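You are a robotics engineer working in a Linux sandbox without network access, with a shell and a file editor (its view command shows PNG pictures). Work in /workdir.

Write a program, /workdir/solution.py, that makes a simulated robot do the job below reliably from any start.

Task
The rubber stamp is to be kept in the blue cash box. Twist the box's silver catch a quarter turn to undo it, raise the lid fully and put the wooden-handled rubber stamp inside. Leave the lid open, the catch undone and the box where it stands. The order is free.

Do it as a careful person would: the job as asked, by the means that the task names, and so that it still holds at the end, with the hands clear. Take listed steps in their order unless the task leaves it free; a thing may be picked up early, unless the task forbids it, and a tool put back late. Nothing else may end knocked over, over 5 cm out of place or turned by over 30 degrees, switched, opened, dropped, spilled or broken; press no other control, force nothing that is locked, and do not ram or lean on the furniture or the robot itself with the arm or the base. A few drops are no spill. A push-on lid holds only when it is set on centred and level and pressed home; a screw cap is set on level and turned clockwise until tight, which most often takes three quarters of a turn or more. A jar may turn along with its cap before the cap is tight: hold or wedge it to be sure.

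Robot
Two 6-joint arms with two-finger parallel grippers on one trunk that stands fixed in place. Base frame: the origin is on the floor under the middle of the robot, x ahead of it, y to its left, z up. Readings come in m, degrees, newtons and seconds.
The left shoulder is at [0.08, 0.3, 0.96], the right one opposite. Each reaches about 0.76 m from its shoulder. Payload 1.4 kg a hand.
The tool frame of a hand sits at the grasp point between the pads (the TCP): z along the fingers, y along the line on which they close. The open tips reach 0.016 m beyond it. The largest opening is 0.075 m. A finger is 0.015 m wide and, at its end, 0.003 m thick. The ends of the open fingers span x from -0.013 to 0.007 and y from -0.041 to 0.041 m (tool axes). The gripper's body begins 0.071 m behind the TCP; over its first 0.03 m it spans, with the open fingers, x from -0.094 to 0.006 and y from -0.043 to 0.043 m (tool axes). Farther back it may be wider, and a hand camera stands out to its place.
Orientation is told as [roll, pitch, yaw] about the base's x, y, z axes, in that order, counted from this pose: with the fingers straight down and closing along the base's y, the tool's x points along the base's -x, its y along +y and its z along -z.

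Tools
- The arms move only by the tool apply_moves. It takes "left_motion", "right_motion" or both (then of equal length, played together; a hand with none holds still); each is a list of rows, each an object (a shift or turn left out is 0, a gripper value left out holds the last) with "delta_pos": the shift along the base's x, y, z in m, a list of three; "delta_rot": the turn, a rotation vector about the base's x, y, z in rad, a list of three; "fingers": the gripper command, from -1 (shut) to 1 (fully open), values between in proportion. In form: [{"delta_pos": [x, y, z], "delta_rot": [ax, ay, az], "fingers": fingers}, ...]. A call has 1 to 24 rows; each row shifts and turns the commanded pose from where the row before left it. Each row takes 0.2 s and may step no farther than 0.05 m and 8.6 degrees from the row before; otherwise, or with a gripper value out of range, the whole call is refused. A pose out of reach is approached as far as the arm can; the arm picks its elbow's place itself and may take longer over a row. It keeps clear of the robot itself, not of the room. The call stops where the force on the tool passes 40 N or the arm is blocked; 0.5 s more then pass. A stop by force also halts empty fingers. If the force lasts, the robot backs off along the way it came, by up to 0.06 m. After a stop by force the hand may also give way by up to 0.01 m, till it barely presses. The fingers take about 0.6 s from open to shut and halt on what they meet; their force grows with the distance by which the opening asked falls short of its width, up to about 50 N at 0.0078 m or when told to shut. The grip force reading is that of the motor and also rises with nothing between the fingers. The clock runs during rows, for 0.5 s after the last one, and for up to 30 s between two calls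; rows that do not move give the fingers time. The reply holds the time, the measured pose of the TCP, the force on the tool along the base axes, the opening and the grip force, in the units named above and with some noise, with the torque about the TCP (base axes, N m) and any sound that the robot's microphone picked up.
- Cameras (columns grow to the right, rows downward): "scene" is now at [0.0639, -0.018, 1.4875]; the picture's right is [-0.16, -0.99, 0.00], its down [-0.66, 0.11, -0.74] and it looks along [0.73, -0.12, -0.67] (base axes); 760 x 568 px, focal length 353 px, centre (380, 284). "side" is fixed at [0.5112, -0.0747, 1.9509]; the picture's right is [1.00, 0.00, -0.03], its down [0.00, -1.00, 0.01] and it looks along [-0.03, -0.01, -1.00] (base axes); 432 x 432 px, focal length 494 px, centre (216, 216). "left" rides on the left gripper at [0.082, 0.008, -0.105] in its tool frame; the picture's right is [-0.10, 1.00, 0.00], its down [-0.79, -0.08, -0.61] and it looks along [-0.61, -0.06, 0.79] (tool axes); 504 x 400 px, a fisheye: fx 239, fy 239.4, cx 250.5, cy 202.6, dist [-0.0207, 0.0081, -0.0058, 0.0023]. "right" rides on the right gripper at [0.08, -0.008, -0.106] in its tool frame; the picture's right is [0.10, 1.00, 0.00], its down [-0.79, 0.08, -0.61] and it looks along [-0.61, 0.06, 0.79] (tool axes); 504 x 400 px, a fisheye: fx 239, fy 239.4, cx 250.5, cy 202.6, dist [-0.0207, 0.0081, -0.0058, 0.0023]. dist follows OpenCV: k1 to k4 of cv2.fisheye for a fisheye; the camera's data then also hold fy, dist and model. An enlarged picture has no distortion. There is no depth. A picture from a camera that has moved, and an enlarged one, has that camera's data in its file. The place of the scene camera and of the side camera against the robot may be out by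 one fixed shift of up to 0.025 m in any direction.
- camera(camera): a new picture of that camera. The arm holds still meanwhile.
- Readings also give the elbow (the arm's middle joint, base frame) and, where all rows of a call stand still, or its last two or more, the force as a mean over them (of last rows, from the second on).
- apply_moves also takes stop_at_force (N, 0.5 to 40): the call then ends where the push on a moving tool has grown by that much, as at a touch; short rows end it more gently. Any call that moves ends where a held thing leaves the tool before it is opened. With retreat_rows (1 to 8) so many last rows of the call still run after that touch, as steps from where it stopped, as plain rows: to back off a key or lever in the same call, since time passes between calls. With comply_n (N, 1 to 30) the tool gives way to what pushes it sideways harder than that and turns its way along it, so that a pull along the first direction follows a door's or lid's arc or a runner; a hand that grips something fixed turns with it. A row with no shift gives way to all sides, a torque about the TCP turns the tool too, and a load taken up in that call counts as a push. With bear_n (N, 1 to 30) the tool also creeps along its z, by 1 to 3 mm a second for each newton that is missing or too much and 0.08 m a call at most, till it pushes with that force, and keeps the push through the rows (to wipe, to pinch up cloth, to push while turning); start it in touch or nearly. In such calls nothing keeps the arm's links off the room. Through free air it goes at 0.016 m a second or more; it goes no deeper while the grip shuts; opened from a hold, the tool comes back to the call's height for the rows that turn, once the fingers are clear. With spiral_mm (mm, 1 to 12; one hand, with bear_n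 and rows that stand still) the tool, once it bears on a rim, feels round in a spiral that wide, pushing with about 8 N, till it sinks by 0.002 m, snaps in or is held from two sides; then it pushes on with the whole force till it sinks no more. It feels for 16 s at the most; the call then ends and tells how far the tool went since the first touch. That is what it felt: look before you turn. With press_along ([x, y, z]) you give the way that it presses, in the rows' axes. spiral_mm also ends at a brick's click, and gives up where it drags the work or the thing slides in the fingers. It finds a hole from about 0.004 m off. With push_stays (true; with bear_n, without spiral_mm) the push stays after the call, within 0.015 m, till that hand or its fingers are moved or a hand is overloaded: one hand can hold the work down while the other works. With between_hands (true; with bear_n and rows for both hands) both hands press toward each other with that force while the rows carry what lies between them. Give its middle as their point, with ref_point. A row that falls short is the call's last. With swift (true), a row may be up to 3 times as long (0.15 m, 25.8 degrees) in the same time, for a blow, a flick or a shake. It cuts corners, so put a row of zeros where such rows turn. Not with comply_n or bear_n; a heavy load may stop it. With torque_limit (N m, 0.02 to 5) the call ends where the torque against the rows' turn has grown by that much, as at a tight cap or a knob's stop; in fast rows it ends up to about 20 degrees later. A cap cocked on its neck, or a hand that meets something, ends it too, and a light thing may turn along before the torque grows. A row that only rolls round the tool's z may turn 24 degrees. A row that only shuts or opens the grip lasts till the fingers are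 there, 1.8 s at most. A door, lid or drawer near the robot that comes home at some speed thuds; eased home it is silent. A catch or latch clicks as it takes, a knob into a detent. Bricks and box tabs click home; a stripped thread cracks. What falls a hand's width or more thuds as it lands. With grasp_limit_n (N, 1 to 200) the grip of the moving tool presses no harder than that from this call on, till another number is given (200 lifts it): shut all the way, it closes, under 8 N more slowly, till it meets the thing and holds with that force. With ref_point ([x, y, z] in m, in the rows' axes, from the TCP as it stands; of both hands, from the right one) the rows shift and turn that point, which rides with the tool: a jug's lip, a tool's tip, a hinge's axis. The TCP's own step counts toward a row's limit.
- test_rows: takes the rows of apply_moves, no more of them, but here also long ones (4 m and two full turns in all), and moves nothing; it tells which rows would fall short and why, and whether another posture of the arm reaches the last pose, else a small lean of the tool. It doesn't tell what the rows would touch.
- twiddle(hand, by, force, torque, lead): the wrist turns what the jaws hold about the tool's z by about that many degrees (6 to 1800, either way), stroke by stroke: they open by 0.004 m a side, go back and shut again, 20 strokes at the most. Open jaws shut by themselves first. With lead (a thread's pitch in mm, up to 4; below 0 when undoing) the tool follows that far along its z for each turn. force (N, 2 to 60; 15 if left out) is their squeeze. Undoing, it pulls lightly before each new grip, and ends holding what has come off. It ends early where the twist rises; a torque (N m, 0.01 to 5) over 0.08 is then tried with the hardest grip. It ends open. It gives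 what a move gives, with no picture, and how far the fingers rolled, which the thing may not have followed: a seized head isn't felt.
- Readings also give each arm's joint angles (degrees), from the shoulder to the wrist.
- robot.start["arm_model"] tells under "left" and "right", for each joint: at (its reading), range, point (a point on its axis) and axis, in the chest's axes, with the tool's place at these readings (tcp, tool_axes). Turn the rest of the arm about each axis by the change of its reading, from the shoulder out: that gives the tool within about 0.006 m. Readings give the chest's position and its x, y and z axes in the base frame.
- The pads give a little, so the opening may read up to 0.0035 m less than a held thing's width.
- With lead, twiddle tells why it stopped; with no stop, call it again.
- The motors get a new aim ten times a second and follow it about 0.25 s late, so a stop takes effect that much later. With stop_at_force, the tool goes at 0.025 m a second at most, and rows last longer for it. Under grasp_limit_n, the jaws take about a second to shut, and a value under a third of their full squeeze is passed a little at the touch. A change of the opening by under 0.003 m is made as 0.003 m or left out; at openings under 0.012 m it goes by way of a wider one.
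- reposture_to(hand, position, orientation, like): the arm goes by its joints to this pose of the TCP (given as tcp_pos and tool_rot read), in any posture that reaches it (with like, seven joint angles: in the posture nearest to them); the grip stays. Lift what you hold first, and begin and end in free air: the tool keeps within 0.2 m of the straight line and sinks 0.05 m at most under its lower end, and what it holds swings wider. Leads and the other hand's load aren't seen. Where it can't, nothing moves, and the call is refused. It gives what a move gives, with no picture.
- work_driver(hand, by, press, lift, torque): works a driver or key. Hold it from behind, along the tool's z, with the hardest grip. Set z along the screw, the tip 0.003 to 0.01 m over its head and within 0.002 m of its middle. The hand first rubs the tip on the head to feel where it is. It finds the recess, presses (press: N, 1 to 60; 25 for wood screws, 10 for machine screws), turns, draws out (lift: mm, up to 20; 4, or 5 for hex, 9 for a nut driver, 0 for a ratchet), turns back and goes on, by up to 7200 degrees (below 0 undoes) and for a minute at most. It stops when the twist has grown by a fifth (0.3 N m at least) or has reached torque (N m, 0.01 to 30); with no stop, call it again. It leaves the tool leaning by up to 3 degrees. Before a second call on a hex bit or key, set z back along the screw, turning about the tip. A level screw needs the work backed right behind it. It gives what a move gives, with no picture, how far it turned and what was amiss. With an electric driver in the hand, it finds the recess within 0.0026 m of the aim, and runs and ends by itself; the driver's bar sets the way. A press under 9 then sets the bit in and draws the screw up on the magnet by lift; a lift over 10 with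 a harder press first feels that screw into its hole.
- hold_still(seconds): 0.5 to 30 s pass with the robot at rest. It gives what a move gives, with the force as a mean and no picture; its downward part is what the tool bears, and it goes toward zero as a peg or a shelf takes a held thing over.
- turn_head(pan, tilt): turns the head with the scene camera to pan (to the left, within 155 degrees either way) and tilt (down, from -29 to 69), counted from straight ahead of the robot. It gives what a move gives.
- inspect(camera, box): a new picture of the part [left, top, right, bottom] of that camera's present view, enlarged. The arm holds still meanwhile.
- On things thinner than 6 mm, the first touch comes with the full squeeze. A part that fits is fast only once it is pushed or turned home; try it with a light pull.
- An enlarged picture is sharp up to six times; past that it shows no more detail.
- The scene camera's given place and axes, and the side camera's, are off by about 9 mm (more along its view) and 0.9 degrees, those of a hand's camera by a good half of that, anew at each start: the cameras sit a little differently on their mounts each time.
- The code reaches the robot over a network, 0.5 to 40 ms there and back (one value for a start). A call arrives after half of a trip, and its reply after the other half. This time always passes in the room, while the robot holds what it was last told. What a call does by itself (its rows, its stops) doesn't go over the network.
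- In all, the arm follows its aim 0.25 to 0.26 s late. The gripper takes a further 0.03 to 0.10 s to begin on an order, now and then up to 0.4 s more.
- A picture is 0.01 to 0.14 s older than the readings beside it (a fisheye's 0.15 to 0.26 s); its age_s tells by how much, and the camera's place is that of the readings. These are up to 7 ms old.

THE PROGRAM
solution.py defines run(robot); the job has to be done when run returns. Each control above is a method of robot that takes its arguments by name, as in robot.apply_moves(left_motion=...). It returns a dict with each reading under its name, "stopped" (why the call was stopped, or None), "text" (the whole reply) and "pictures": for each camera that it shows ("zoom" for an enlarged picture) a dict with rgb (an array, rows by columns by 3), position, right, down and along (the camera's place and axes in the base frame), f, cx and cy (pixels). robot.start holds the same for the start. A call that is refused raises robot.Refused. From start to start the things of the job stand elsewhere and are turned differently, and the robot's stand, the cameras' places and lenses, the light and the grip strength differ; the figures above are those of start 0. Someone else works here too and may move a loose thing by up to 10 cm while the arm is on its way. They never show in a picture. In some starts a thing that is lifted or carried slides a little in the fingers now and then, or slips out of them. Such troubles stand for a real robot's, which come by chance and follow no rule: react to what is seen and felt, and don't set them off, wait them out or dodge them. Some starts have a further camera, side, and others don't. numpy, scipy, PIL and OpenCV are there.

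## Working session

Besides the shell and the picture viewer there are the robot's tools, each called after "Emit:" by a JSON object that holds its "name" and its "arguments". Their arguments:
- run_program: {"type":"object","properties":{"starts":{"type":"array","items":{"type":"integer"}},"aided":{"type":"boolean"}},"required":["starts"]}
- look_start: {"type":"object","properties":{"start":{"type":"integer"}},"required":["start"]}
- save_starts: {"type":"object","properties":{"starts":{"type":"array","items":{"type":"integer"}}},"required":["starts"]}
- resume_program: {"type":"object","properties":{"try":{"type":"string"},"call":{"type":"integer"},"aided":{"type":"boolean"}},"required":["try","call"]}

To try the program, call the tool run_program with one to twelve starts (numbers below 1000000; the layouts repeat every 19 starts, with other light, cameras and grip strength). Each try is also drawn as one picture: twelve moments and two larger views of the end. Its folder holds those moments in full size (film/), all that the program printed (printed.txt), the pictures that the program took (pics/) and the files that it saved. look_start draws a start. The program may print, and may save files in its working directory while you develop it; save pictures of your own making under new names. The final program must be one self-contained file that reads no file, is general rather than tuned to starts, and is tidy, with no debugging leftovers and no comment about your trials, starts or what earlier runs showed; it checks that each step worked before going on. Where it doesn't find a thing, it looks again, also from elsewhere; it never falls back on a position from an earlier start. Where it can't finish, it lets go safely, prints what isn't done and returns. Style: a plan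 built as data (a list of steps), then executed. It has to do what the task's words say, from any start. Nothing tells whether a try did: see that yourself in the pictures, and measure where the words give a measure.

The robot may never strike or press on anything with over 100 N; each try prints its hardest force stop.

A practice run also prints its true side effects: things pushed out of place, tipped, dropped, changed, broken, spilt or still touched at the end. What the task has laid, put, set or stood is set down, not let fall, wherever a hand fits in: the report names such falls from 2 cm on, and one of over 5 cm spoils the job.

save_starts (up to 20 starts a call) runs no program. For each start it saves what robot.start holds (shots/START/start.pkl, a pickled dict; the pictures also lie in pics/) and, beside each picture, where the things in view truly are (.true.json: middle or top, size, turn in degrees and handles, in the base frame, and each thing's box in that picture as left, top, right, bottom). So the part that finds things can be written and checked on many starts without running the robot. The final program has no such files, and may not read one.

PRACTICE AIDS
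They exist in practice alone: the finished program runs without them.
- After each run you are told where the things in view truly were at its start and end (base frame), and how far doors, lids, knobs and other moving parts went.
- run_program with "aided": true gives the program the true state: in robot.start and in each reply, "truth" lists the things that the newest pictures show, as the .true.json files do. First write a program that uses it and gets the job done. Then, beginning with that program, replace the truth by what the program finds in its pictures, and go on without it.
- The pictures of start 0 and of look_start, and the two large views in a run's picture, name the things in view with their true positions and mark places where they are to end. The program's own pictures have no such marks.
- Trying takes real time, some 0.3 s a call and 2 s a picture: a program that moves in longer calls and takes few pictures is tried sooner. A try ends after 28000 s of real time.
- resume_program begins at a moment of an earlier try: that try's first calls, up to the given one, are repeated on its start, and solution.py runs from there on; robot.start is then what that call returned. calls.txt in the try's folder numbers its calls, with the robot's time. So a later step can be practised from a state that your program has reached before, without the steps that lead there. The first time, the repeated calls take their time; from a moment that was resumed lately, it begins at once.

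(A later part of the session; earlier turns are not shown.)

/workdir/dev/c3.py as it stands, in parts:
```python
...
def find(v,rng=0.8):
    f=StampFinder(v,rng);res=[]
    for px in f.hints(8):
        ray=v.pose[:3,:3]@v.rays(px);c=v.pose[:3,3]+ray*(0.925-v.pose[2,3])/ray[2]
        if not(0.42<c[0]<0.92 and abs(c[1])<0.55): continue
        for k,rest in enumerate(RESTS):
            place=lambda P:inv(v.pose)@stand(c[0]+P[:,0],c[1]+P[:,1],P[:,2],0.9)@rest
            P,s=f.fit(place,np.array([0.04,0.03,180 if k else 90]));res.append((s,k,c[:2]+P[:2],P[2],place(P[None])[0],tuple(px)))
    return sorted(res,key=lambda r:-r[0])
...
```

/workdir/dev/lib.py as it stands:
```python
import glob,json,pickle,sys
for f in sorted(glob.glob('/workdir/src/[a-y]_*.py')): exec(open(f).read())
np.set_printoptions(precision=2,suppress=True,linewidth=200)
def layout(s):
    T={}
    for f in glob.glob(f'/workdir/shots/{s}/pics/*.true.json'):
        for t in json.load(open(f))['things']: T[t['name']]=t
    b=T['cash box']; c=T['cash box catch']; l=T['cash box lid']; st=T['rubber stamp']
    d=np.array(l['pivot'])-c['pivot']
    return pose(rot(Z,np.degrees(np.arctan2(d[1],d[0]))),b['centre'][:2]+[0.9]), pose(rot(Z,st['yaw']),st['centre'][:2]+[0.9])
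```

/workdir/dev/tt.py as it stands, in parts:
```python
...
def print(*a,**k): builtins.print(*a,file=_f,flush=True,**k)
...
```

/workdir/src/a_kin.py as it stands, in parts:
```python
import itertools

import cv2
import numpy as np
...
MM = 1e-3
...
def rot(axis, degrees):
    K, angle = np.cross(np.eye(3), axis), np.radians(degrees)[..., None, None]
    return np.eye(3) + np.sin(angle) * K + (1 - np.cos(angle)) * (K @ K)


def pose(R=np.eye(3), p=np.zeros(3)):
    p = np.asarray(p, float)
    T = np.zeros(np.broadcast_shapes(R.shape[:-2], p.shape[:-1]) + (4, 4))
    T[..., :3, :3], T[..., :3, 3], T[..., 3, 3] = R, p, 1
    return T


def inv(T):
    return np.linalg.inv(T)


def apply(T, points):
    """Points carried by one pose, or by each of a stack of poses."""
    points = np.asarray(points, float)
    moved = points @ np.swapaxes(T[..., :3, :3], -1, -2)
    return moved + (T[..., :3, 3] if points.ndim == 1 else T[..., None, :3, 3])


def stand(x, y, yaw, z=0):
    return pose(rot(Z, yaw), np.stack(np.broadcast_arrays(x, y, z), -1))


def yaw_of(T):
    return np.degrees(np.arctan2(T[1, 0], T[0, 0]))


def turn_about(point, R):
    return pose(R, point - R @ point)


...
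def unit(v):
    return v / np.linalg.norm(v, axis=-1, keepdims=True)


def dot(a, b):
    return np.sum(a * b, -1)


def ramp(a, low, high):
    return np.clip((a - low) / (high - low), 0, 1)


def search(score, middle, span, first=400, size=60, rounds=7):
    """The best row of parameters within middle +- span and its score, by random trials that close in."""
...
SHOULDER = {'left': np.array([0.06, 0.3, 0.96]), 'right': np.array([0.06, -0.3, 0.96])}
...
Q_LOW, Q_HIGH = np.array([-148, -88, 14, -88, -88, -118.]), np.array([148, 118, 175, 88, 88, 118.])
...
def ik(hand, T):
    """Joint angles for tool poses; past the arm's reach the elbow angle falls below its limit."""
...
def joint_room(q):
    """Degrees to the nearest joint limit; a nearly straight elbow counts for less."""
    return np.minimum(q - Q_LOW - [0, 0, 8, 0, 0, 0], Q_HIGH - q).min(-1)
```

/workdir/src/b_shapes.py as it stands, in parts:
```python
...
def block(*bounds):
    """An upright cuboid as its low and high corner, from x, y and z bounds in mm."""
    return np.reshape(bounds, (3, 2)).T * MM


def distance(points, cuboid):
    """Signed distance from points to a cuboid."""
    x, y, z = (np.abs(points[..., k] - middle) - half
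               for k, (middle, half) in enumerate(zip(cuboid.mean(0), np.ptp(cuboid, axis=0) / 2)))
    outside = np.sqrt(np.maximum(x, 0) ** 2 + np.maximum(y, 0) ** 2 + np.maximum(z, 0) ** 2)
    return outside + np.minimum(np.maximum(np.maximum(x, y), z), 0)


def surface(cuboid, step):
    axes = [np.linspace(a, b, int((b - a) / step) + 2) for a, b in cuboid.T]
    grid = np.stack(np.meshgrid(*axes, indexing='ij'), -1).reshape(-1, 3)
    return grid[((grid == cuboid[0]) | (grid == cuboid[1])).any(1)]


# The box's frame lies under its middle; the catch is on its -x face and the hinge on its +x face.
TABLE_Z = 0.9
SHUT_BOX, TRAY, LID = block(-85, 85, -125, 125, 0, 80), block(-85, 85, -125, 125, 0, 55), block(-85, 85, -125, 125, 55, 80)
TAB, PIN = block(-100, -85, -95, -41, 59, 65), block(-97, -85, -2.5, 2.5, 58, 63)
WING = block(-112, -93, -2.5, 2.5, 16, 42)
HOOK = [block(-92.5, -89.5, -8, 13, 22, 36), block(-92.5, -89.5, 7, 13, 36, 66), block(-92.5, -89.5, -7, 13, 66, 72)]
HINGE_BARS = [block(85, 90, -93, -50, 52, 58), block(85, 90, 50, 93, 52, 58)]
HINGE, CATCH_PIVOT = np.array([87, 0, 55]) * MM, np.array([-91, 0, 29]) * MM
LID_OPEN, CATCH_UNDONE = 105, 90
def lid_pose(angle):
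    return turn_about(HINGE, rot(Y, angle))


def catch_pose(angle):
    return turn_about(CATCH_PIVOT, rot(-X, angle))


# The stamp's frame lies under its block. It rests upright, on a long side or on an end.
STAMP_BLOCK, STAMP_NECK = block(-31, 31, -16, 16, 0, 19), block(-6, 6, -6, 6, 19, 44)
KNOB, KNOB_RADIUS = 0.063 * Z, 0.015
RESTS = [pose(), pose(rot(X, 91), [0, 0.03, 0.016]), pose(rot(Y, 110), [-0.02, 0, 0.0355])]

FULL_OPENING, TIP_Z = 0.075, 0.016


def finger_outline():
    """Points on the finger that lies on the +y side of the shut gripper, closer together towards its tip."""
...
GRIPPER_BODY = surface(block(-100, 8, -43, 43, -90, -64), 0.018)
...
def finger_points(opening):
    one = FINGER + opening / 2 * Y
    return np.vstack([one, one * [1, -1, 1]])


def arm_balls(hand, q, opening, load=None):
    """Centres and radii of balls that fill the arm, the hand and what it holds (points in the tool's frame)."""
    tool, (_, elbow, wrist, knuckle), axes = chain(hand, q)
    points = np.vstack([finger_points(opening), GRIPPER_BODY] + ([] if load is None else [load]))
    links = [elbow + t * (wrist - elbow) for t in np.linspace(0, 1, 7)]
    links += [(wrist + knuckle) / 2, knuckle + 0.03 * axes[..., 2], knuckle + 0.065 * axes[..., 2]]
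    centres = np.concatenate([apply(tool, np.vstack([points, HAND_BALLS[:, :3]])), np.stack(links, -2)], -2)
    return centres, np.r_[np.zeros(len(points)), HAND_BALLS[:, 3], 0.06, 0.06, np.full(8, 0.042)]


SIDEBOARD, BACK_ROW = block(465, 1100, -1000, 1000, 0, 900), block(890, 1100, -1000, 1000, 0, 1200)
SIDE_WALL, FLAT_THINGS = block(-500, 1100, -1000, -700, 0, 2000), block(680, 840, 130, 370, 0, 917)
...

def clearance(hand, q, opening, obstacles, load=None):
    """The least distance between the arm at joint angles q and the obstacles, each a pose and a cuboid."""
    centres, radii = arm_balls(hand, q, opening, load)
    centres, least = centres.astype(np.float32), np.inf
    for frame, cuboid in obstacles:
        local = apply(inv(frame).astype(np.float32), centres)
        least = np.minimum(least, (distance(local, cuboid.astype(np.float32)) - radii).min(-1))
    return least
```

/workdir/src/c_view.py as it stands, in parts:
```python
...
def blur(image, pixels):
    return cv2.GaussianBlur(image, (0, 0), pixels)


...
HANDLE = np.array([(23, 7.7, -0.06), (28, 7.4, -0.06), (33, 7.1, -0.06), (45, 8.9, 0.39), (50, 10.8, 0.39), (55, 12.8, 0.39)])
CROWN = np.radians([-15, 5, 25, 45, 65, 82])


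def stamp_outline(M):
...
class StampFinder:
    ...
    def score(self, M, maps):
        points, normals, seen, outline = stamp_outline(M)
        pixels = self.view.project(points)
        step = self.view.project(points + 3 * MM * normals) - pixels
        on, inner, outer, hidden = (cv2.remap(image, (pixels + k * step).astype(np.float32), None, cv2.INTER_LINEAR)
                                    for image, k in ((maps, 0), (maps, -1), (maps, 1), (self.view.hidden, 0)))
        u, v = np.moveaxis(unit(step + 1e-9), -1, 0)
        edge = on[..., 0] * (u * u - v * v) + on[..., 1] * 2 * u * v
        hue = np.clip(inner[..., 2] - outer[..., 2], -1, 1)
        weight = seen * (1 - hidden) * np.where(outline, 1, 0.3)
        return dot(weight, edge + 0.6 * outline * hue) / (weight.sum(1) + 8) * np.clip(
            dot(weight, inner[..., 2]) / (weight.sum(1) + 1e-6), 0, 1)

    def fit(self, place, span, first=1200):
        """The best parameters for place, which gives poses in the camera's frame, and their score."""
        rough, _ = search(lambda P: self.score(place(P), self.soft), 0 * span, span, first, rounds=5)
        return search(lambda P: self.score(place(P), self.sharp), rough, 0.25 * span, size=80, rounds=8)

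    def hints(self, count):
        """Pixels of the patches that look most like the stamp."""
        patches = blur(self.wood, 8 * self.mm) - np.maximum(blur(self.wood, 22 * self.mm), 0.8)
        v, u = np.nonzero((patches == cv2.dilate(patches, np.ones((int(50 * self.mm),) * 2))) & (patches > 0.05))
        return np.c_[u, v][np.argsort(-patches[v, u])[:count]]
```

View /workdir/view/a.png

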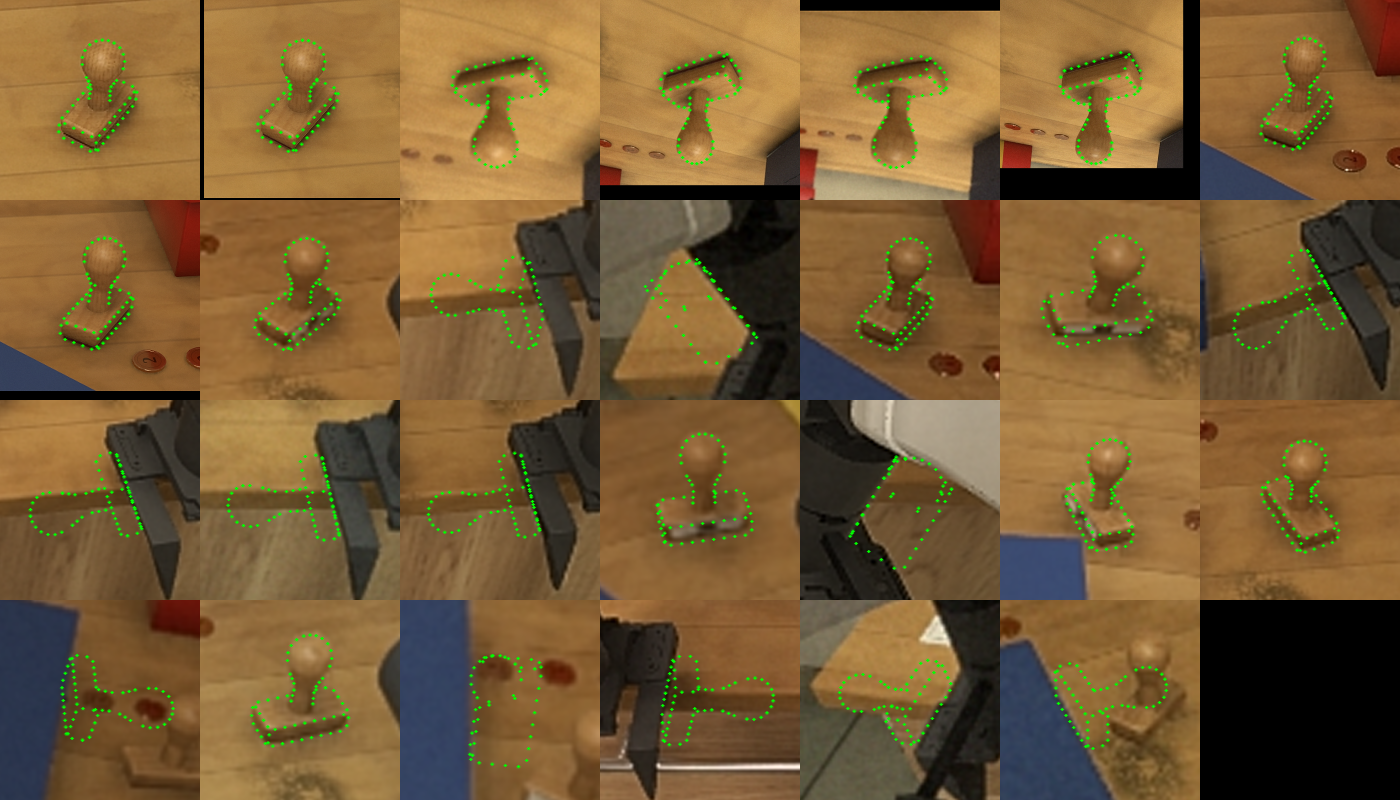

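```bash
cd /workdir/src; python3 - <<'E'
p='c_view.py';s=open(p).read()
a=s.index("        hue = np.clip(inner");b=s.index("    def fit(self, place")
s=s[:a]+'''        hue = np.clip(inner[..., 2] - np.maximum(outer[..., 2], 0.8), -1, 1)
        weight = seen * (1 - hidden) * np.where(outline, 1, 0.3)
        agreement = weight * (edge * np.minimum(inner[..., 2] + 0.2, 1) + 0.5 * outline * hue)
        parts = np.stack([agreement[:, part].sum(1) / (weight[:, part].sum(1) + 1.5) for part in STAMP_PARTS])
        return 0.7 * parts.mean(0) + 0.3 * parts.min(0)

'''+s[b:]
s=s.replace('''CROWN = np.radians([-15, 5, 25, 45, 65, 82])
''','''CROWN = np.radians([-15, 5, 25, 45, 65, 82])
STAMP_PARTS = np.s_[:12], np.s_[12:24], np.s_[24:]
''')
a=s.index("    def hints(")
s=s[:a]+'''    def hints(self):
        """Pixels of the patches whose hue is most like the stamp's, best first."""
        patches = blur(self.wood, 8 * self.mm)
        v, u = np.nonzero((patches == cv2.dilate(patches, np.ones((int(50 * self.mm),) * 2))) & (patches > 0.4))
        return np.c_[u, v][np.argsort(-patches[v, u])]
'''
open(p,'w').write(s)
E
cd ../dev; sed -i 's/for px in f.hints(8):/for px in f.hints():\n        if len(res)>=15: break/; s/0.42<c\[0\]<0.92 and abs(c\[1\])<0.55/0.5<c[0]<0.88 and abs(c[1])<0.5/' c3.py;  OMP_NUM_THREADS=1 timeout 500 python3 c3.py
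```

```text
25 [0.584, -0.161, 0.939] 138.0 ['0.56 k0 [ 0.59 -0.14] -39', '0.36 k2 [ 0.62 -0.14] 166', '0.26 k2 [ 0.73 -0.12] -12', '0.25 k1 [ 0.58 -0.15] -165'] 15 1.1s
25 [0.584, -0.161, 0.939] 138.0 ['0.63 k0 [ 0.6  -0.14] -41', '0.36 k2 [ 0.61 -0.14] 163', '0.25 k1 [ 0.61 -0.15] 100', '0.17 k1 [ 0.67 -0.14] -81'] 15 1.2s
  hand 0.73 [ 5.35 14.65 13.37] 5.769698138457002
  hand 0.74 [ 4.9   9.43 17.57] 4.373588724419645
  hand 0.87 [ 6.9   9.18 10.98] 3.4245984171454604
  hand 0.76 [ 5.36  8.82 12.42] -0.848929320354888
22 [0.829, -0.23, 0.939] 143.0 ['0.54 k0 [ 0.85 -0.23] -36', '0.28 k2 [ 0.89 -0.27] 128', '0.24 k1 [ 0.9  -0.24] -76', '0.24 k1 [ 0.88 -0.39] -24'] 15 1.1s
22 [0.829, -0.23, 0.939] 143.0 ['0.65 k0 [ 0.84 -0.23] -37', '0.36 k2 [ 0.87 -0.24] 164', '0.24 k1 [ 0.89 -0.24] -79', '0.18 k1 [ 0.8  -0.29] 46'] 12 1.0s
0 [-21.88  17.99] 3 ['0.47 k0', '0.30 k1'] other 0.28
1 [-30.09  -0.35] -2 ['0.50 k0', '0.29 k1'] other 0.26
2 [-28.84  10.95] 11 ['0.44 k0', '0.33 k1'] other 0.33
3 [-21.4   -5.73] 2 ['0.58 k0', '0.35 k2'] other 0.30
4 [16.63  4.5 ] -3 ['0.45 k0', '0.45 k0'] other 0.40
5 [ -1.05 -53.74] 79 ['0.34 k2', '0.32 k1'] other 0.30
6 [-11.37   7.73] 1 ['0.54 k0', '0.39 k2'] other 0.28
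7 [ 7.47 -5.66] -4 ['0.61 k0', '0.30 k2'] other 0.30
8 [ -68.35 -133.33] 20 ['0.28 k2', '0.26 k2'] other 0.26
9 [-5.83 15.72] 1 ['0.43 k0', '0.34 k2'] other 0.27
10 [-24.1    4.57] -1 ['0.52 k0', '0.40 k2'] other 0.40
11 [-2.16 -5.46] -3 ['0.42 k0', '0.30 k2'] other 0.30
12 [-39.19  -4.76] -1 ['0.62 k0', '0.40 k1'] other 0.34
13 [-9.52 49.85] 68 ['0.44 k2', '0.42 k0'] other 0.32
14 [ 11.08 -11.4 ] -1 ['0.62 k0', '0.36 k2'] other 0.33
15 [-10.8   22.56] -23 ['0.40 k0', '0.34 k2'] other 0.34
16 [-16.84 -21.95] 5 ['0.43 k0', '0.28 k0'] other 0.28
17 [-1.19 -1.69] 1 ['0.48 k0', '0.30 k2'] other 0.26
18 [20.8 -5. ] -1 ['0.50 k0', '0.30 k2'] other 0.24
```

```bash
cd /workdir/src; python3 - <<'E'
p='b_shapes.py';s=open(p).read()
a=s.index("SIDEBOARD, BACK_ROW");b=s.index("def clearance")
s=s[:a]+'''# Bounds that enclose the sideboard, the things along its back, the flat things on its left half and the side wall.
TABLE = [(pose(), block(400, 1100, -1000, 1000, 0, 900)), (pose(), block(875, 1100, -1000, 1000, 0, 1200))]
ROOM = TABLE + [(pose(), block(640, 900, 70, 520, 0, 917)), (pose(), block(-500, 1100, -1000, -610, 0, 2000))]
WHOLE_HAND, WHOLE_STAMP = block(-100, 110, -60, 60, -240, 16), block(-31, 31, -16, 16, 0, 78)


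'''+s[b:]
s=s.replace('''HOOK = [block(-92.5, -89.5, -8, 13, 22, 36), block(-92.5, -89.5, 7, 13, 36, 66), block(-92.5, -89.5, -7, 13, 66, 72)]
''','''HOOK, HOOK_SWEEP = block(-92.5, -89.5, 7, 13, 38, 70), block(-92.5, -85, -8, 43, 16, 72)
''')
s=s.replace('''def catch_pose(angle):
    return turn_about(CATCH_PIVOT, rot(-X, angle))
''','''def catch_pose(angle):
    return turn_about(CATCH_PIVOT, rot(-X, angle))


def box_parts(box, lid):
    return [(box, TRAY), (box, WING_SWEEP), (box @ lid_pose(lid), LID), (box @ lid_pose(lid), TAB)]


def hollow_box(box):
    walls = [block(-85, -81, -125, 125, 0, 55), block(81, 85, -125, 125, 0, 55),
             block(-85, 85, -125, -121, 0, 55), block(-85, 85, 121, 125, 0, 55)]
    return [(box, wall) for wall in walls] + box_parts(box, LID_OPEN)[1:]
''')
s=s.replace("WING = block(-112, -93, -2.5, 2.5, 16, 42)","WING, WING_SWEEP = block(-112, -93, -2.5, 2.5, 16, 42), block(-112, -85, -13, 13, 16, 42)")
s=s.replace("TABLE_Z = 0.9\n","TABLE_Z, FLOOR_OF_TRAY = 0.9, 0.003\n")
s=s.replace('''def surface(cuboid, step):''','''def corners(cuboid):
    return np.array(list(itertools.product(*cuboid.T)))


def surface(cuboid, step):''')
s=s.replace('''def arm_balls(hand, q, opening, load=None):
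    """Centres and radii of balls that fill the arm, the hand and what it holds (points in the tool's frame)."""''','''def arm_balls(hand, q, opening, stride=1):
    """Centres and radii of balls that fill the arm and the hand."""''')
s=s.replace("np.vstack([finger_points(opening), GRIPPER_BODY] + ([] if load is None else [load]))","np.vstack([finger_points(opening), GRIPPER_BODY])[::stride]")
a=s.index("def clearance")
s=s[:a]+'''def nearest(points, obstacles, radii=0):
    """The least distance (mm) from each set of points to the obstacles, each a pose and a cuboid."""
    points, least = points.astype(np.float32), np.inf
    for frame, cuboid in obstacles:
        local = apply(inv(frame).astype(np.float32), points)
        least = np.minimum(least, (distance(local, cuboid.astype(np.float32)) - np.float32(radii)).min(-1))
    return least / MM


def clearance(hand, q, opening, obstacles, stride=1):
    centres, radii = arm_balls(hand, q, opening, stride)
    return nearest(centres, obstacles, radii)
'''
s=s.replace("RESTS = [","STAMP_POINTS = np.vstack([surface(STAMP_BLOCK, 0.016), KNOB + KNOB_RADIUS * np.vstack([np.eye(3), -np.eye(3)])])\nRESTS = [")
open(p,'w').write(s)
p='a_kin.py';s=open(p).read()
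s=s.replace("import itertools\n","import itertools\nfrom collections import namedtuple\n")
s=s.replace("return np.minimum(q - Q_LOW - [0, 0, 8, 0, 0, 0], Q_HIGH - q).min(-1)","return np.minimum(q - Q_LOW - [0, 0, 4, 0, 0, 0], Q_HIGH - q).min(-1)")
open(p,'w').write(s)
E
cat > e_plan.py <<'E'


# ---------------------------------------------------------------- planning
#
# A score is the least margin that a plan leaves, in mm to the nearest obstacle or degrees to a joint's limit,
# less a little for awkwardness. path(box) gives a plan's tool poses for wherever the box is then seen to be.

Plan = namedtuple('Plan', 'score hand opening pad path')
FEASIBLE, COMFORTABLE = 2, 6


def best_of(plans):
    return max(plans, key=lambda plan: plan.score)


def tool_axes(yaw, pitch, roll):
    """With all three zero the fingers point ahead and the camera hangs below them."""
    return rot(Z, yaw) @ rot(Y, 90 + pitch) @ rot(Z, roll)


def tool_at(R, pad, point):
    """The tool pose with axes R that brings its point pad to a point."""
    return pose(R, point - (R @ pad[..., None])[..., 0])


def bearing(hand, point):
    offset = point - SHOULDER[hand]
    return np.degrees(np.arctan2(offset[..., 1], offset[..., 0]))


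def margins(hand, tools, opening, *groups, most=200):
    """For rows of tool poses: the joint room, and the clearance from each group of obstacles if worth working out."""
    q = ik(hand, tools)
    room = joint_room(q)
    least = room.min(1)
    some = np.argsort(-np.minimum(least, 15), kind='stable')[:min(most, np.sum(least > -25))]
    gaps = np.full((len(groups),) + room.shape, -99.)
    if len(some):
        centres, radii = arm_balls(hand, q[some], opening, 1 if len(some) < 100 else 3)
        gaps[:, some] = [nearest(centres, obstacles, radii) for obstacles in groups]
    return (room, *(np.where(gaps == -99, np.minimum(room, 0) - 99, gaps)))


def wing_top(angle):
    """Where a finger lies on the catch's wing as it rolls the wing over."""
    a = np.radians(angle)
    return np.stack([0 * a - 110, 12.5 * np.sin(a), 29 + 13 * np.cos(a) + 2.5 * np.sin(a)], -1) * MM


OVER_THE_WING = np.array([-15, 0, 22]) * MM


def plan_catch(box, around):
    """How to lay the flat of a finger on the wing. The plan's path takes points in the box's frame."""
    near = around + [(box, part) for part in (SHUT_BOX, TAB, PIN, HOOK_SWEEP)]
    points = np.vstack([wing_top(0) + OVER_THE_WING, wing_top(np.array([0, 45, 90]))])

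    def plan(hand, side, opening):
        pad = np.array([-0.003, side * (opening / 2 + 0.004), 0.009])

        def score(P):
            R = tool_axes(*P.T)
            room, gap = (m.min(1) for m in margins(hand, tool_at(R[:, None], pad, apply(box, points)), opening, near))
            flat = R @ unit(np.array([0, side, 0.13])) @ box[:3, :3]
            tilt, across = np.degrees(np.arccos(-flat[:, 2])), np.degrees(np.arcsin(flat[:, 1]))
            awkward = 3 * ramp(tilt, 10, 40) + np.maximum(tilt - 35, 0) + 3 * ramp(np.abs(across + 5), 5, 25) + (opening > 0)
            return np.minimum(np.minimum(room / 2, gap), 8) + np.minimum(room, 30) / 30 + np.minimum(gap, 15) / 20 - awkward

        P, best = search(score, [bearing(hand, box[:3, 3]), 20, -90 * side], [85, 22, 27], 800)
        return Plan(best, hand, opening, pad, lambda box, point: tool_at(tool_axes(*P), pad, apply(box, point)))

    return best_of(plan(*way) for way in itertools.product(SHOULDER, (-1, 1), (0, FULL_OPENING)))


TAB_GRIP, OFF_THE_TAB = np.array([-93.5, -68, 62]) * MM, -0.025 * X


def plan_lid(box, around):
    """How to pinch the lid's tab, by its faces or by its ends, and go round with it.

    The plan's path takes the lid's angle and an offset in the lid's frame. The tab may turn between the pads.
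    """
    angles, pad = np.array([0, 0, 25, 50, 72, 90, 102.]), np.array([-0.001, 0, 0.011])
    offsets = np.vstack([OFF_THE_TAB, np.zeros((len(angles) - 1, 3))])

    def plan(hand, roll):
        by_ends = roll % 180 == 0
        width = np.ptp(TAB, axis=0)[1 if by_ends else 2]

        def path(P, box, angle, offset=0):
            share = np.asarray(angle) / 100
            spin, lean, skew = (P[..., k] * (1 - share) + P[..., k + 1] * share for k in (0, 2, 4))
            R = rot(X, roll + lean) @ rot(Y, 90) @ rot(Z, skew) @ rot(Y, spin)
            return box @ lid_pose(angle) @ tool_at(R, pad, TAB_GRIP + offset + P[..., 6:] * Y)

        def score(P):
            room, gap, face = margins(hand, path(P[:, None], box, angles, offsets), width, around + box_parts(box, 0)[:2],
                                      [(box @ lid_pose(angles), LID)])
            reach = np.minimum(room[:, :-1].min(1), room[:, -1] + 20)
            awkward = np.abs(P[:, 2:6]).mean(1) / 20 + (1 if by_ends else np.abs(P[:, 0] - P[:, 1]) / 100)
            margin = np.minimum(np.minimum(reach / 2, gap.min(1) + 2), np.minimum(2 * face.min(1) + 4, 8))
            return margin + np.minimum(room.min(1), 30) / 20 - awkward

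        P, best = search(score, np.zeros(7), [105, 105, 10, 10, 10, 10, 0 if by_ends else 0.015], 1000, rounds=8)
        return Plan(best, hand, width + 0.021, pad, lambda *where: path(P, *where))

    return best_of(plan(*way) for way in itertools.product(SHOULDER, (-90, 0, 90, 180)))


def between(first, last, share):
    """Places of the box on the way from one to another."""
    x, y = (first[k, 3] * (1 - share) + last[k, 3] * share for k in (0, 1))
    return stand(x, y, yaw_of(first) + share * yaw_of(inv(first) @ last), TABLE_Z)


def plan_swivel(box, goal, lid, around):
    """How two shut hands hold the tray between their tips to slide it to a goal.

    Gives two plans, whose path takes the box's first and last place, the share of the way and a distance off the face.
    """
    shares, offs = np.array([0, 0, 0.5, 1, 1]), np.array([30, 10, 10, 10, 30]) * MM
    tips, pad = finger_points(0), 0.014 * Z
    tips = tips[tips[:, 2] > 0.011] - pad

    def plan(hand, point, outward):
        def path(P, box, goal, share, off=0):
            place = between(box, goal, share)
            R = tool_axes(P[..., 0] + P[..., 1] * share, P[..., 2], P[..., 3])
            normal = place[..., :3, :3] @ outward
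            depth = np.max(-(normal[..., None, :] @ R)[..., 0, :] @ tips.T, -1) + off
            return tool_at(R, pad, apply(place, point) + depth[..., None] * normal)

        def score(P):
            tools = path(P[:, None], box, goal, shares, offs)
            room, gap, face = margins(hand, tools, 0, around, box_parts(between(box, goal, shares), lid), most=90)
            glancing = dot(tools[..., :3, 2], between(box, goal, shares)[:, :3, :3] @ outward).max(1)
            margin = np.minimum(np.minimum(room / 2, gap - 3), 3 * face - 20).min(1)
            return np.minimum(margin, 9) - 6 * ramp(glancing, -0.6, 0) - np.abs(P[:, 3]) / 200

        turn = yaw_of(inv(box) @ goal)
        P, best = search(score, [bearing(hand, apply(box, point)), turn / 2, 35, 0], [80, abs(turn) / 2, 30, 105], 600, 40, 5)
        return Plan(best, hand, 0, outward, lambda *where: path(P, *where))

    pairs = []
    for axis, offset in itertools.product((0, 1), (0, -0.4, 0.4, -0.78, 0.78)):
        outward = np.eye(3)[axis] * np.sign(box[1, axis] + goal[1, axis])
        middle = offset * TRAY[1] * np.eye(3)[1 - axis] + 0.035 * Z
        pair = [plan(hand, middle + sign * outward * TRAY[1], sign * outward) for hand, sign in zip(SHOULDER, (1, -1))]
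        pairs.append((min(plan.score for plan in pair) - abs(offset) - (axis == 0), pair))
    return max(pairs, key=lambda scored: scored[0])
E
cd ../dev; cat > p5.py <<'E'
from lib import *
import time
for s in map(int,sys.argv[1:]):
    B,S=layout(s);around=ROOM+[(S,WHOLE_STAMP)];t=time.time();out=[]
    for sw in (0,10,-10,20,-20,30,-30,40,-40,50,-50,60):
        if abs(yaw_of(B))<150 and sw<0: continue
        G=B@pose(rot(Z,sw));l=plan_lid(G,around);c=plan_catch(G,around)
        out.append('%d:c%.1f%s l%.1f%s%.0f'%(sw,c.score,c.hand[0],l.score,l.hand[0],l.opening*1e3))
        if min(l.score,c.score)>5.5 or (sw==0 and min(l.score,c.score)>2):break
    print(s,out[-5:],'%.1fs'%(time.time()-t),flush=True)
    if sw:
        for a,b,lid in ((B,G,0),(G,B,105)):
            t=time.time();sc,pair=plan_swivel(a,b,lid,around)
            print('   swivel %.1f'%sc,['%.1f %s %s'%(p.score,apply(inv(a)@p.path(a,b,0),0.014*Z).round(2),p.path(a,b,0)[:3,2]) for p in pair],'%.1fs'%(time.time()-t),flush=True)
E
export OMP_NUM_THREADS=1; (timeout 500 python3 p5.py 0 1 2 3 4 5 6 7 8 9 10 13 > /tmp/o1 2>&1 &  timeout 500 python3 p5.py 11 12 14 15 16 17 18 > /tmp/o2 2>&1; wait); cat /tmp/o1 /tmp/o2
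```

```text
0 ['0:c9.5r l2.9r75'] 2.7s
1 ['0:c5.7l l4.8l27'] 1.3s
2 ['40:c1.7l l4.5l27', '-40:c7.3r l-11.2r27', '50:c7.6l l4.8l27', '-50:c7.8r l-28.4r27', '60:c7.8l l4.8l27'] 25.4s
   swivel 3.5 ['9.0 [ 0.07 -0.13  0.03] [ 0.24 -0.75 -0.61]', '4.3 [0.07 0.13 0.03] [ 0.94  0.22 -0.25]'] 3.3s
   swivel 3.3 ['9.0 [ 0.07 -0.13  0.04] [ 0.57 -0.54 -0.62]', '4.1 [0.07 0.13 0.04] [ 0.44  0.86 -0.25]'] 3.4s
3 ['0:c9.5l l4.6r27'] 3.1s
4 ['20:c7.5l l4.8l27', '30:c7.6l l4.7l27', '40:c8.0l l4.7l27', '50:c8.2l l4.3l27', '60:c9.3l l4.8r27'] 11.7s
   swivel -1.1 ['2.8 [-0.09 -0.1   0.04] [ 0.65 -0.57 -0.5 ]', '0.7 [ 0.09 -0.1   0.04] [ 0.68  0.3  -0.67]'] 2.3s
   swivel -18.3 ['3.3 [-0.09 -0.1   0.04] [ 0.9   0.1  -0.43]', '-16.5 [ 0.09 -0.1   0.04] [ 0.45  0.88 -0.13]'] 2.4s
5 ['0:c9.5l l4.6r75'] 3.4s
6 ['0:c9.5l l2.9r75'] 3.1s
7 ['0:c9.5r l2.7r75'] 2.3s
8 ['0:c9.3l l4.7r27'] 3.3s
9 ['40:c7.8l l4.8l27', '-40:c-1.0r l-19.9r27', '50:c8.3l l4.6l27', '-50:c3.7r l-11.0r27', '60:c9.0l l4.6l27'] 27.2s
   swivel -8.7 ['-6.9 [-0.09 -0.1   0.04] [ 0.37 -0.85 -0.37]', '9.0 [ 0.09 -0.1   0.04] [ 0.66  0.48 -0.57]'] 3.4s
   swivel -6.9 ['-5.1 [-0.09 -0.1   0.04] [ 0.89 -0.3  -0.34]', '0.7 [ 0.09 -0.1   0.04] [ 0.45  0.88 -0.17]'] 3.3s
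10 ['0:c7.8l l4.7l27'] 2.1s
13 ['0:c7.8l l4.6l27'] 2.6s
11 ['40:c7.8l l4.7l27', '-40:c7.4r l-15.4r27', '50:c7.9l l4.7l27', '-50:c7.3r l-28.3r27', '60:c7.9l l4.7l27'] 26.6s
   swivel -0.1 ['9.0 [ 0.07 -0.13  0.04] [ 0.44 -0.65 -0.62]', '0.6 [0.07 0.13 0.04] [ 0.66  0.72 -0.22]'] 3.2s
   swivel 0.3 ['9.0 [ 0.07 -0.13  0.04] [ 0.8  -0.16 -0.58]', '1.1 [0.07 0.13 0.04] [ 0.37  0.88 -0.28]'] 3.2s
12 ['40:c7.8l l4.8l27', '-40:c-7.1r l-13.7r27', '50:c7.7l l4.8l27', '-50:c2.8r l-13.8r27', '60:c7.9l l4.6l27'] 22.7s
   swivel -17.3 ['-15.6 [-0.09 -0.1   0.04] [ 0.4  -0.89 -0.21]', '9.0 [ 0.09 -0.1   0.04] [ 0.55  0.6  -0.57]'] 3.0s
   swivel -20.1 ['-18.3 [-0.09 -0.1   0.04] [ 0.94 -0.06 -0.35]', '0.9 [ 0.09 -0.1   0.04] [ 0.25  0.96 -0.16]'] 3.0s
14 ['40:c-1.2l l4.0l27', '-40:c8.0r l-8.9r27', '50:c6.5l l4.4l27', '-50:c8.4r l-5.5r27', '60:c7.7l l4.6l27'] 27.1s
   swivel 6.4 ['9.0 [ 0.07 -0.13  0.03] [ 0.29 -0.74 -0.61]', '7.1 [0.07 0.13 0.04] [ 0.89  0.25 -0.37]'] 3.6s
   swivel 6.4 ['9.0 [ 0.07 -0.13  0.04] [ 0.46 -0.66 -0.6 ]', '7.2 [0.07 0.13 0.04] [ 0.25  0.9  -0.36]'] 3.4s
15 ['0:c8.2l l4.8r27'] 2.6s
16 ['0:c7.8l l4.7l27'] 1.4s
17 ['0:c9.5l l4.5l75'] 2.9s
18 ['40:c-0.9l l4.8l27', '-40:c2.9r l-1.6r27', '50:c7.6l l4.8l27', '-50:c-3.1r l4.0r27', '60:c8.1l l4.8l27'] 23.2s
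   swivel -17.7 ['9.0 [ 0.07 -0.13  0.04] [ 0.17 -0.8  -0.57]', '-17.0 [0.07 0.13 0.04] [ 0.49  0.66 -0.58]'] 3.1s
   swivel -21.3 ['9.0 [ 0.07 -0.13  0.04] [ 0.56 -0.6  -0.57]', '-20.5 [0.07 0.13 0.04] [ 0.42  0.9  -0.14]'] 3.1s
```

```bash
cd /workdir/dev; python3 - <<'E'
p='../src/e_plan.py';s=open(p).read()
s=s.replace('''width, around + box_parts(box, 0)[:2],
                                      [(box @ lid_pose(angles), LID)])''','''width, around + [(box, WING_SWEEP)],
                                      [(box, TRAY), (box @ lid_pose(angles), LID)])''')
open(p,'w').write(s)
E
cat > p5.py <<'E'
from lib import *
import time
for s in map(int,sys.argv[1:]):
    B,S=layout(s);around=ROOM+[(S,WHOLE_STAMP)];t=time.time()
    for sw in {2:(-20,-30,45,50),14:(-20,45,50),18:(-30,-45,-50,-55,45,50),4:(0,10,15,20),9:(0,10,15,20),11:(15,20,25,30),12:(10,20,25,30)}[s]:
        G=B@pose(rot(Z,sw));l=plan_lid(G,around);c=plan_catch(G,around)
        out='%d %d:c%.1f%s l%.1f%s%.0f'%(s,sw,c.score,c.hand[0],l.score,l.hand[0],l.opening*1e3)
        if sw and c.score>0:
          for a,b,lid in ((B,G,0),(G,B,105)):
            sc,pair=plan_swivel(a,b,lid,around)
            out+=' | '+' '.join('%.1f'%p.score for p in pair)+' '+str(apply(inv(a)@pair[0].path(a,b,0),0.014*Z).round(2)[:2])
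        print(out,flush=True)
E
export OMP_NUM_THREADS=1; (timeout 500 python3 p5.py 2 4 9 11 > /tmp/o1 2>&1 &  timeout 500 python3 p5.py 12 14 18 > /tmp/o2 2>&1; wait); cat /tmp/o1 /tmp/o2
```

```text
2 -20:c-2.0r l-20.0r27
2 -30:c5.9r l-11.9r27 | 6.9 9.0 [ 0.07 -0.13] | 6.8 9.0 [ 0.03 -0.13]
2 45:c5.0l l8.0l27 | 9.0 7.8 [ 0.07 -0.13] | 9.0 8.1 [ 0.07 -0.13]
2 50:c7.6l l8.0l27 | 9.0 6.7 [ 0.07 -0.13] | 9.0 6.8 [ 0.07 -0.13]
4 0:c-4.4l l8.0l27
4 10:c1.1l l8.1l27 | 2.8 9.0 [-0.09 -0.1 ] | 3.4 0.5 [-0.09 -0.1 ]
4 15:c5.3l l8.0l27 | 2.8 9.0 [-0.09 -0.1 ] | 3.1 -0.3 [-0.09 -0.1 ]
4 20:c7.5l l7.9l27 | 2.8 9.0 [-0.09 -0.1 ] | 3.2 -2.4 [-0.09 -0.1 ]
9 0:c-9.8l l6.3l27
9 10:c-2.6l l8.0l27
9 15:c-0.5l l8.0l27
9 20:c3.9l l8.1l27 | 9.0 6.2 [ 0.07 -0.13] | 9.0 4.9 [ 0.07 -0.13]
11 15:c-2.1l l6.1l27
11 20:c2.1l l7.1l27 | 9.0 8.8 [ 0.   -0.13] | 9.0 8.8 [-0.   -0.13]
11 25:c4.9l l7.4l27 | 9.0 8.7 [ 0.   -0.13] | 9.0 8.7 [-0.   -0.13]
11 30:c7.5l l7.5l27 | 9.0 8.5 [ 0.   -0.13] | 9.0 8.5 [-0.   -0.13]
12 10:c-3.3l l6.6l27
12 20:c1.0l l7.6l27 | 9.0 -2.5 [ 0.07 -0.13] | 9.0 -6.6 [ 0.03 -0.13]
12 25:c4.1l l7.8l27 | 9.0 -5.4 [ 0.07 -0.13] | 9.0 -9.9 [-0.   -0.13]
12 30:c7.4l l8.0l27 | 9.0 -7.3 [ 0.07 -0.13] | 9.0 -8.7 [-0.   -0.13]
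14 -20:c7.4r l-14.7r27 | 7.7 9.0 [ 0.03 -0.13] | 7.2 9.0 [ 0.   -0.13]
14 45:c3.4l l7.4l27 | 9.0 8.7 [-0.   -0.13] | 9.0 8.7 [ 0.   -0.13]
14 50:c6.5l l7.6l27 | 9.0 8.6 [ 0.03 -0.13] | 9.0 8.7 [ 0.03 -0.13]
18 -30:c1.4r l-12.9r27 | 7.4 9.0 [ 0.03 -0.13] | 8.5 9.0 [ 0.07 -0.13]
18 -45:c1.7r l2.5r27 | 4.0 9.0 [ 0.07 -0.13] | 3.8 9.0 [ 0.07 -0.13]
18 -50:c-3.1r l-5.0r27
18 -55:c-4.1r l-5.8r27
18 45:c4.3l l8.0l27 | 9.0 -12.5 [ 0.03 -0.13] | 9.0 -14.6 [-0.   -0.13]
18 50:c7.6l l8.0l27 | 9.0 -12.3 [ 0.03 -0.13] | 9.0 -18.9 [-0.   -0.13]
```

```bash
cd /workdir/dev; cat >> ../src/e_plan.py <<'E'


STAMP_OPENING, KNOB_PAD = 0.06, np.array([-0.002, 0, 0.006])
OVER_THE_RIM = 0.068


def backed_off(tool):
    return pose(p=0.018 * Z - 0.04 * tool[..., :3, 2]) @ tool


def knob_margin(hand, R, knob, around, extra=()):
    """The margin with the pads at the knob, backed off from there and in any extra poses that follow from the first."""
    tool = tool_at(R, KNOB_PAD, knob)
    tools = np.stack([tool, backed_off(tool)] + [shift @ tool for shift in extra], 1)
    return np.minimum(*margins(hand, tools, STAMP_OPENING, around, most=400)).min(1)


def plan_pick(hand, stamp, around, lean=None):
    """How to take the stamp by its knob. The plan's pad field holds the tool's pitch and roll, which lean can fix."""
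    knob = apply(stamp, KNOB)

    def score(P):
        R = tool_axes(*P.T)
        tool = tool_at(R, KNOB_PAD, knob)
        own = np.minimum(*(nearest(apply(tool, finger_points(opening)), [(stamp, STAMP_BLOCK), (stamp, STAMP_NECK)])
                           for opening in (2 * KNOB_RADIUS, STAMP_OPENING)))
        margin = np.minimum(knob_margin(hand, R, knob, around), 2 * own + 10)
        askew = np.degrees(np.arcsin(np.abs(R[:, :, 1] @ stamp[:3, 2])))
        return np.minimum(margin, 14) - askew / 20 - np.abs(P[:, 0] - bearing(hand, knob)) / 50 - np.abs(P[:, 1] - 40) / 50

    middle, span = ((40, 0), (42, 64)) if lean is None else (lean, (0, 0))
    P, best = search(score, np.r_[bearing(hand, knob), middle], np.r_[85, span], 600 if lean is None else 60, rounds=6)
    return Plan(best, hand, STAMP_OPENING, P[1:], lambda knob: tool_at(tool_axes(*P), KNOB_PAD, knob))


def plan_drop(hand, box, height, around, lean=None):
    """How to set the stamp down in the open box with its knob at a height. The pad field is as for plan_pick."""
    reach = 0.041 if height > 2 * KNOB_RADIUS else 0.075

    def knob(P, box):
        return apply(box, P[..., 3:] @ np.eye(2, 3) + (FLOOR_OF_TRAY + height) * Z)

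    def score(P):
        margin = knob_margin(hand, tool_axes(*P[:, :3].T), knob(P, box), around + hollow_box(box), [pose(p=OVER_THE_RIM * Z)])
        return np.minimum(margin, 14) - np.abs(P[:, 2]) / 10 - P[:, 1] / 30 - 10 * np.linalg.norm(P[:, 3:], axis=1) + 2

    middle, span = ((55, 0), (20, 25)) if lean is None else (lean, (0, 0))
    P, best = search(score, np.r_[bearing(hand, box[:3, 3]), middle, 0, 0], np.r_[80, span, 0.081 - reach, 0.121 - reach], 1500)
    return Plan(best, hand, STAMP_OPENING, P[1:3], lambda box: tool_at(tool_axes(*P[:3]), KNOB_PAD, knob(P, box)))


def reach_knobs(hand, knobs, lean, around):
    """For each place of the knob, the best margin with the tool at this pitch and roll, and the yaw that gives it."""
    yaws = bearing(hand, knobs) + np.array([0, -20, 20, -40, 40, -60, 60])[:, None]
    scores = np.array([knob_margin(hand, tool_axes(yaw, *lean), knobs, around) for yaw in yaws])
    return scores.max(0), np.take_along_axis(yaws, np.argmax(np.minimum(scores, 16), 0)[None], 0)[0]
E
cat > p6.py <<'E'
from lib import *
import time
def f(p,T=None): return '%s %.1f p%.0f r%.0f'%(p.hand[0],p.score,*p.pad)
for s in map(int,sys.argv[1:]):
    B,S=layout(s);t=time.time();out='%d shut: '%s+f(plan_pick('right',S,TABLE+box_parts(B,0)))+' open: '+f(plan_pick('right',S,TABLE+box_parts(B,105)))
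    for h in SHOULDER:
        d=plan_drop(h,B,0.063,TABLE);out+=' | drop '+f(d)
        if d.score>0:
            out+=' pick %.1f'%plan_pick(h,S,TABLE+box_parts(B,105),d.pad).score
    print(out,'%.1fs'%(time.time()-t),flush=True)
    if s in (3,8):
        for sw in (-40,-30,-20,-10,10,20,30,40): print('    ',sw,f(plan_pick('right',S,TABLE+box_parts(B@pose(rot(Z,sw)),0))),end='')
        print()
E
export OMP_NUM_THREADS=1; (timeout 500 python3 p6.py 0 1 2 3 4 5 6 7 8 > /tmp/o1 2>&1 &  timeout 500 python3 p6.py 9 10 11 12 13 14 15 16 17 18 > /tmp/o2 2>&1; wait); cat /tmp/o1 /tmp/o2
```

```text
0 shut: r 14.0 p40 r0 open: r 14.0 p40 r0 | drop l 14.6 p35 r-0 pick -267.1 | drop r 14.8 p35 r-0 pick 13.9 0.7s
1 shut: r 14.0 p40 r0 open: r 14.0 p40 r0 | drop l 14.6 p35 r0 pick -230.4 | drop r -138.1 p35 r25 0.4s
2 shut: r 3.5 p9 r-55 open: r 3.7 p9 r-54 | drop l 14.2 p35 r-0 pick -258.4 | drop r 14.3 p35 r0 pick -186.2 0.6s
3 shut: r 2.5 p7 r-60 open: r -10.5 p-2 r53 | drop l 13.2 p35 r7 pick -344.7 | drop r 14.6 p35 r-0 pick -188.8 0.6s
     -40 r -4.2 p6 r-56     -30 r 2.1 p5 r-62     -20 r 2.8 p7 r-59     -10 r 3.1 p7 r-57     10 r 1.8 p4 r-64     20 r 2.6 p7 r-57     30 r 0.6 p6 r-57     40 r -1.9 p9 r-51
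4 shut: r 14.0 p40 r0 open: r 14.0 p40 r0 | drop l 14.4 p35 r-0 pick 13.7 | drop r -147.2 p35 r-23 0.5s
5 shut: r 13.8 p32 r0 open: r 8.0 p18 r41 | drop l 14.8 p35 r0 pick -240.1 | drop r 14.8 p35 r-0 pick -11.8 0.7s
6 shut: r 14.0 p40 r0 open: r 14.0 p40 r0 | drop l 14.8 p35 r0 pick -19.3 | drop r 14.6 p35 r0 pick 13.9 0.7s
7 shut: r 14.0 p40 r0 open: r 14.0 p40 r0 | drop l 14.6 p35 r-0 pick -253.1 | drop r 14.8 p35 r-0 pick 13.9 0.6s
8 shut: r -6.8 p15 r-10 open: r -16.3 p7 r64 | drop l 14.6 p35 r0 pick -235.7 | drop r 14.6 p35 r0 pick -169.2 0.6s
     -40 r -5.7 p12 r-39     -30 r -2.7 p14 r-38     -20 r -3.8 p15 r-40     -10 r -7.2 p13 r-42     10 r -7.0 p14 r2     20 r -7.0 p12 r-40     30 r 0.5 p16 r-37     40 r 5.1 p16 r-41
9 shut: r 14.0 p40 r0 open: r 14.0 p40 r0 | drop l 14.5 p35 r0 pick -302.1 | drop r -0.7 p35 r-13 0.6s
10 shut: r 13.9 p38 r-1 open: r 13.1 p28 r2 | drop l 14.6 p35 r-0 pick -206.9 | drop r 4.9 p35 r-17 pick 5.5 0.6s
11 shut: r 8.3 p15 r-46 open: r 7.9 p15 r-48 | drop l 14.5 p35 r0 pick -195.5 | drop r 13.5 p36 r-7 pick -176.6 0.6s
12 shut: r 14.0 p40 r0 open: r 14.0 p40 r0 | drop l 14.6 p35 r-0 pick -140.6 | drop r -1.0 p35 r4 0.6s
13 shut: r 13.9 p37 r1 open: r 12.7 p27 r23 | drop l 14.5 p35 r-0 pick -208.8 | drop r 14.0 p35 r-1 pick -10.0 0.6s
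14 shut: r 14.0 p40 r0 open: r 14.0 p40 r0 | drop l 13.3 p43 r6 pick -280.5 | drop r 14.6 p35 r-0 pick 13.9 0.7s
15 shut: r 14.0 p40 r0 open: r 11.7 p25 r23 | drop l 14.2 p35 r0 pick -193.1 | drop r 14.5 p35 r-0 pick -10.9 0.6s
16 shut: r 13.9 p38 r-1 open: r 13.9 p38 r-1 | drop l 14.6 p35 r0 pick -219.3 | drop r -138.1 p35 r25 0.4s
17 shut: r 13.9 p34 r0 open: r 13.9 p34 r0 | drop l 14.8 p35 r0 pick -240.5 | drop r 14.6 p35 r0 pick 9.7 0.6s
18 shut: r 14.0 p40 r0 open: r 14.0 p40 r0 | drop l 2.7 p35 r-9 pick -275.6 | drop r 14.4 p35 r0 pick 13.9 0.6s
```

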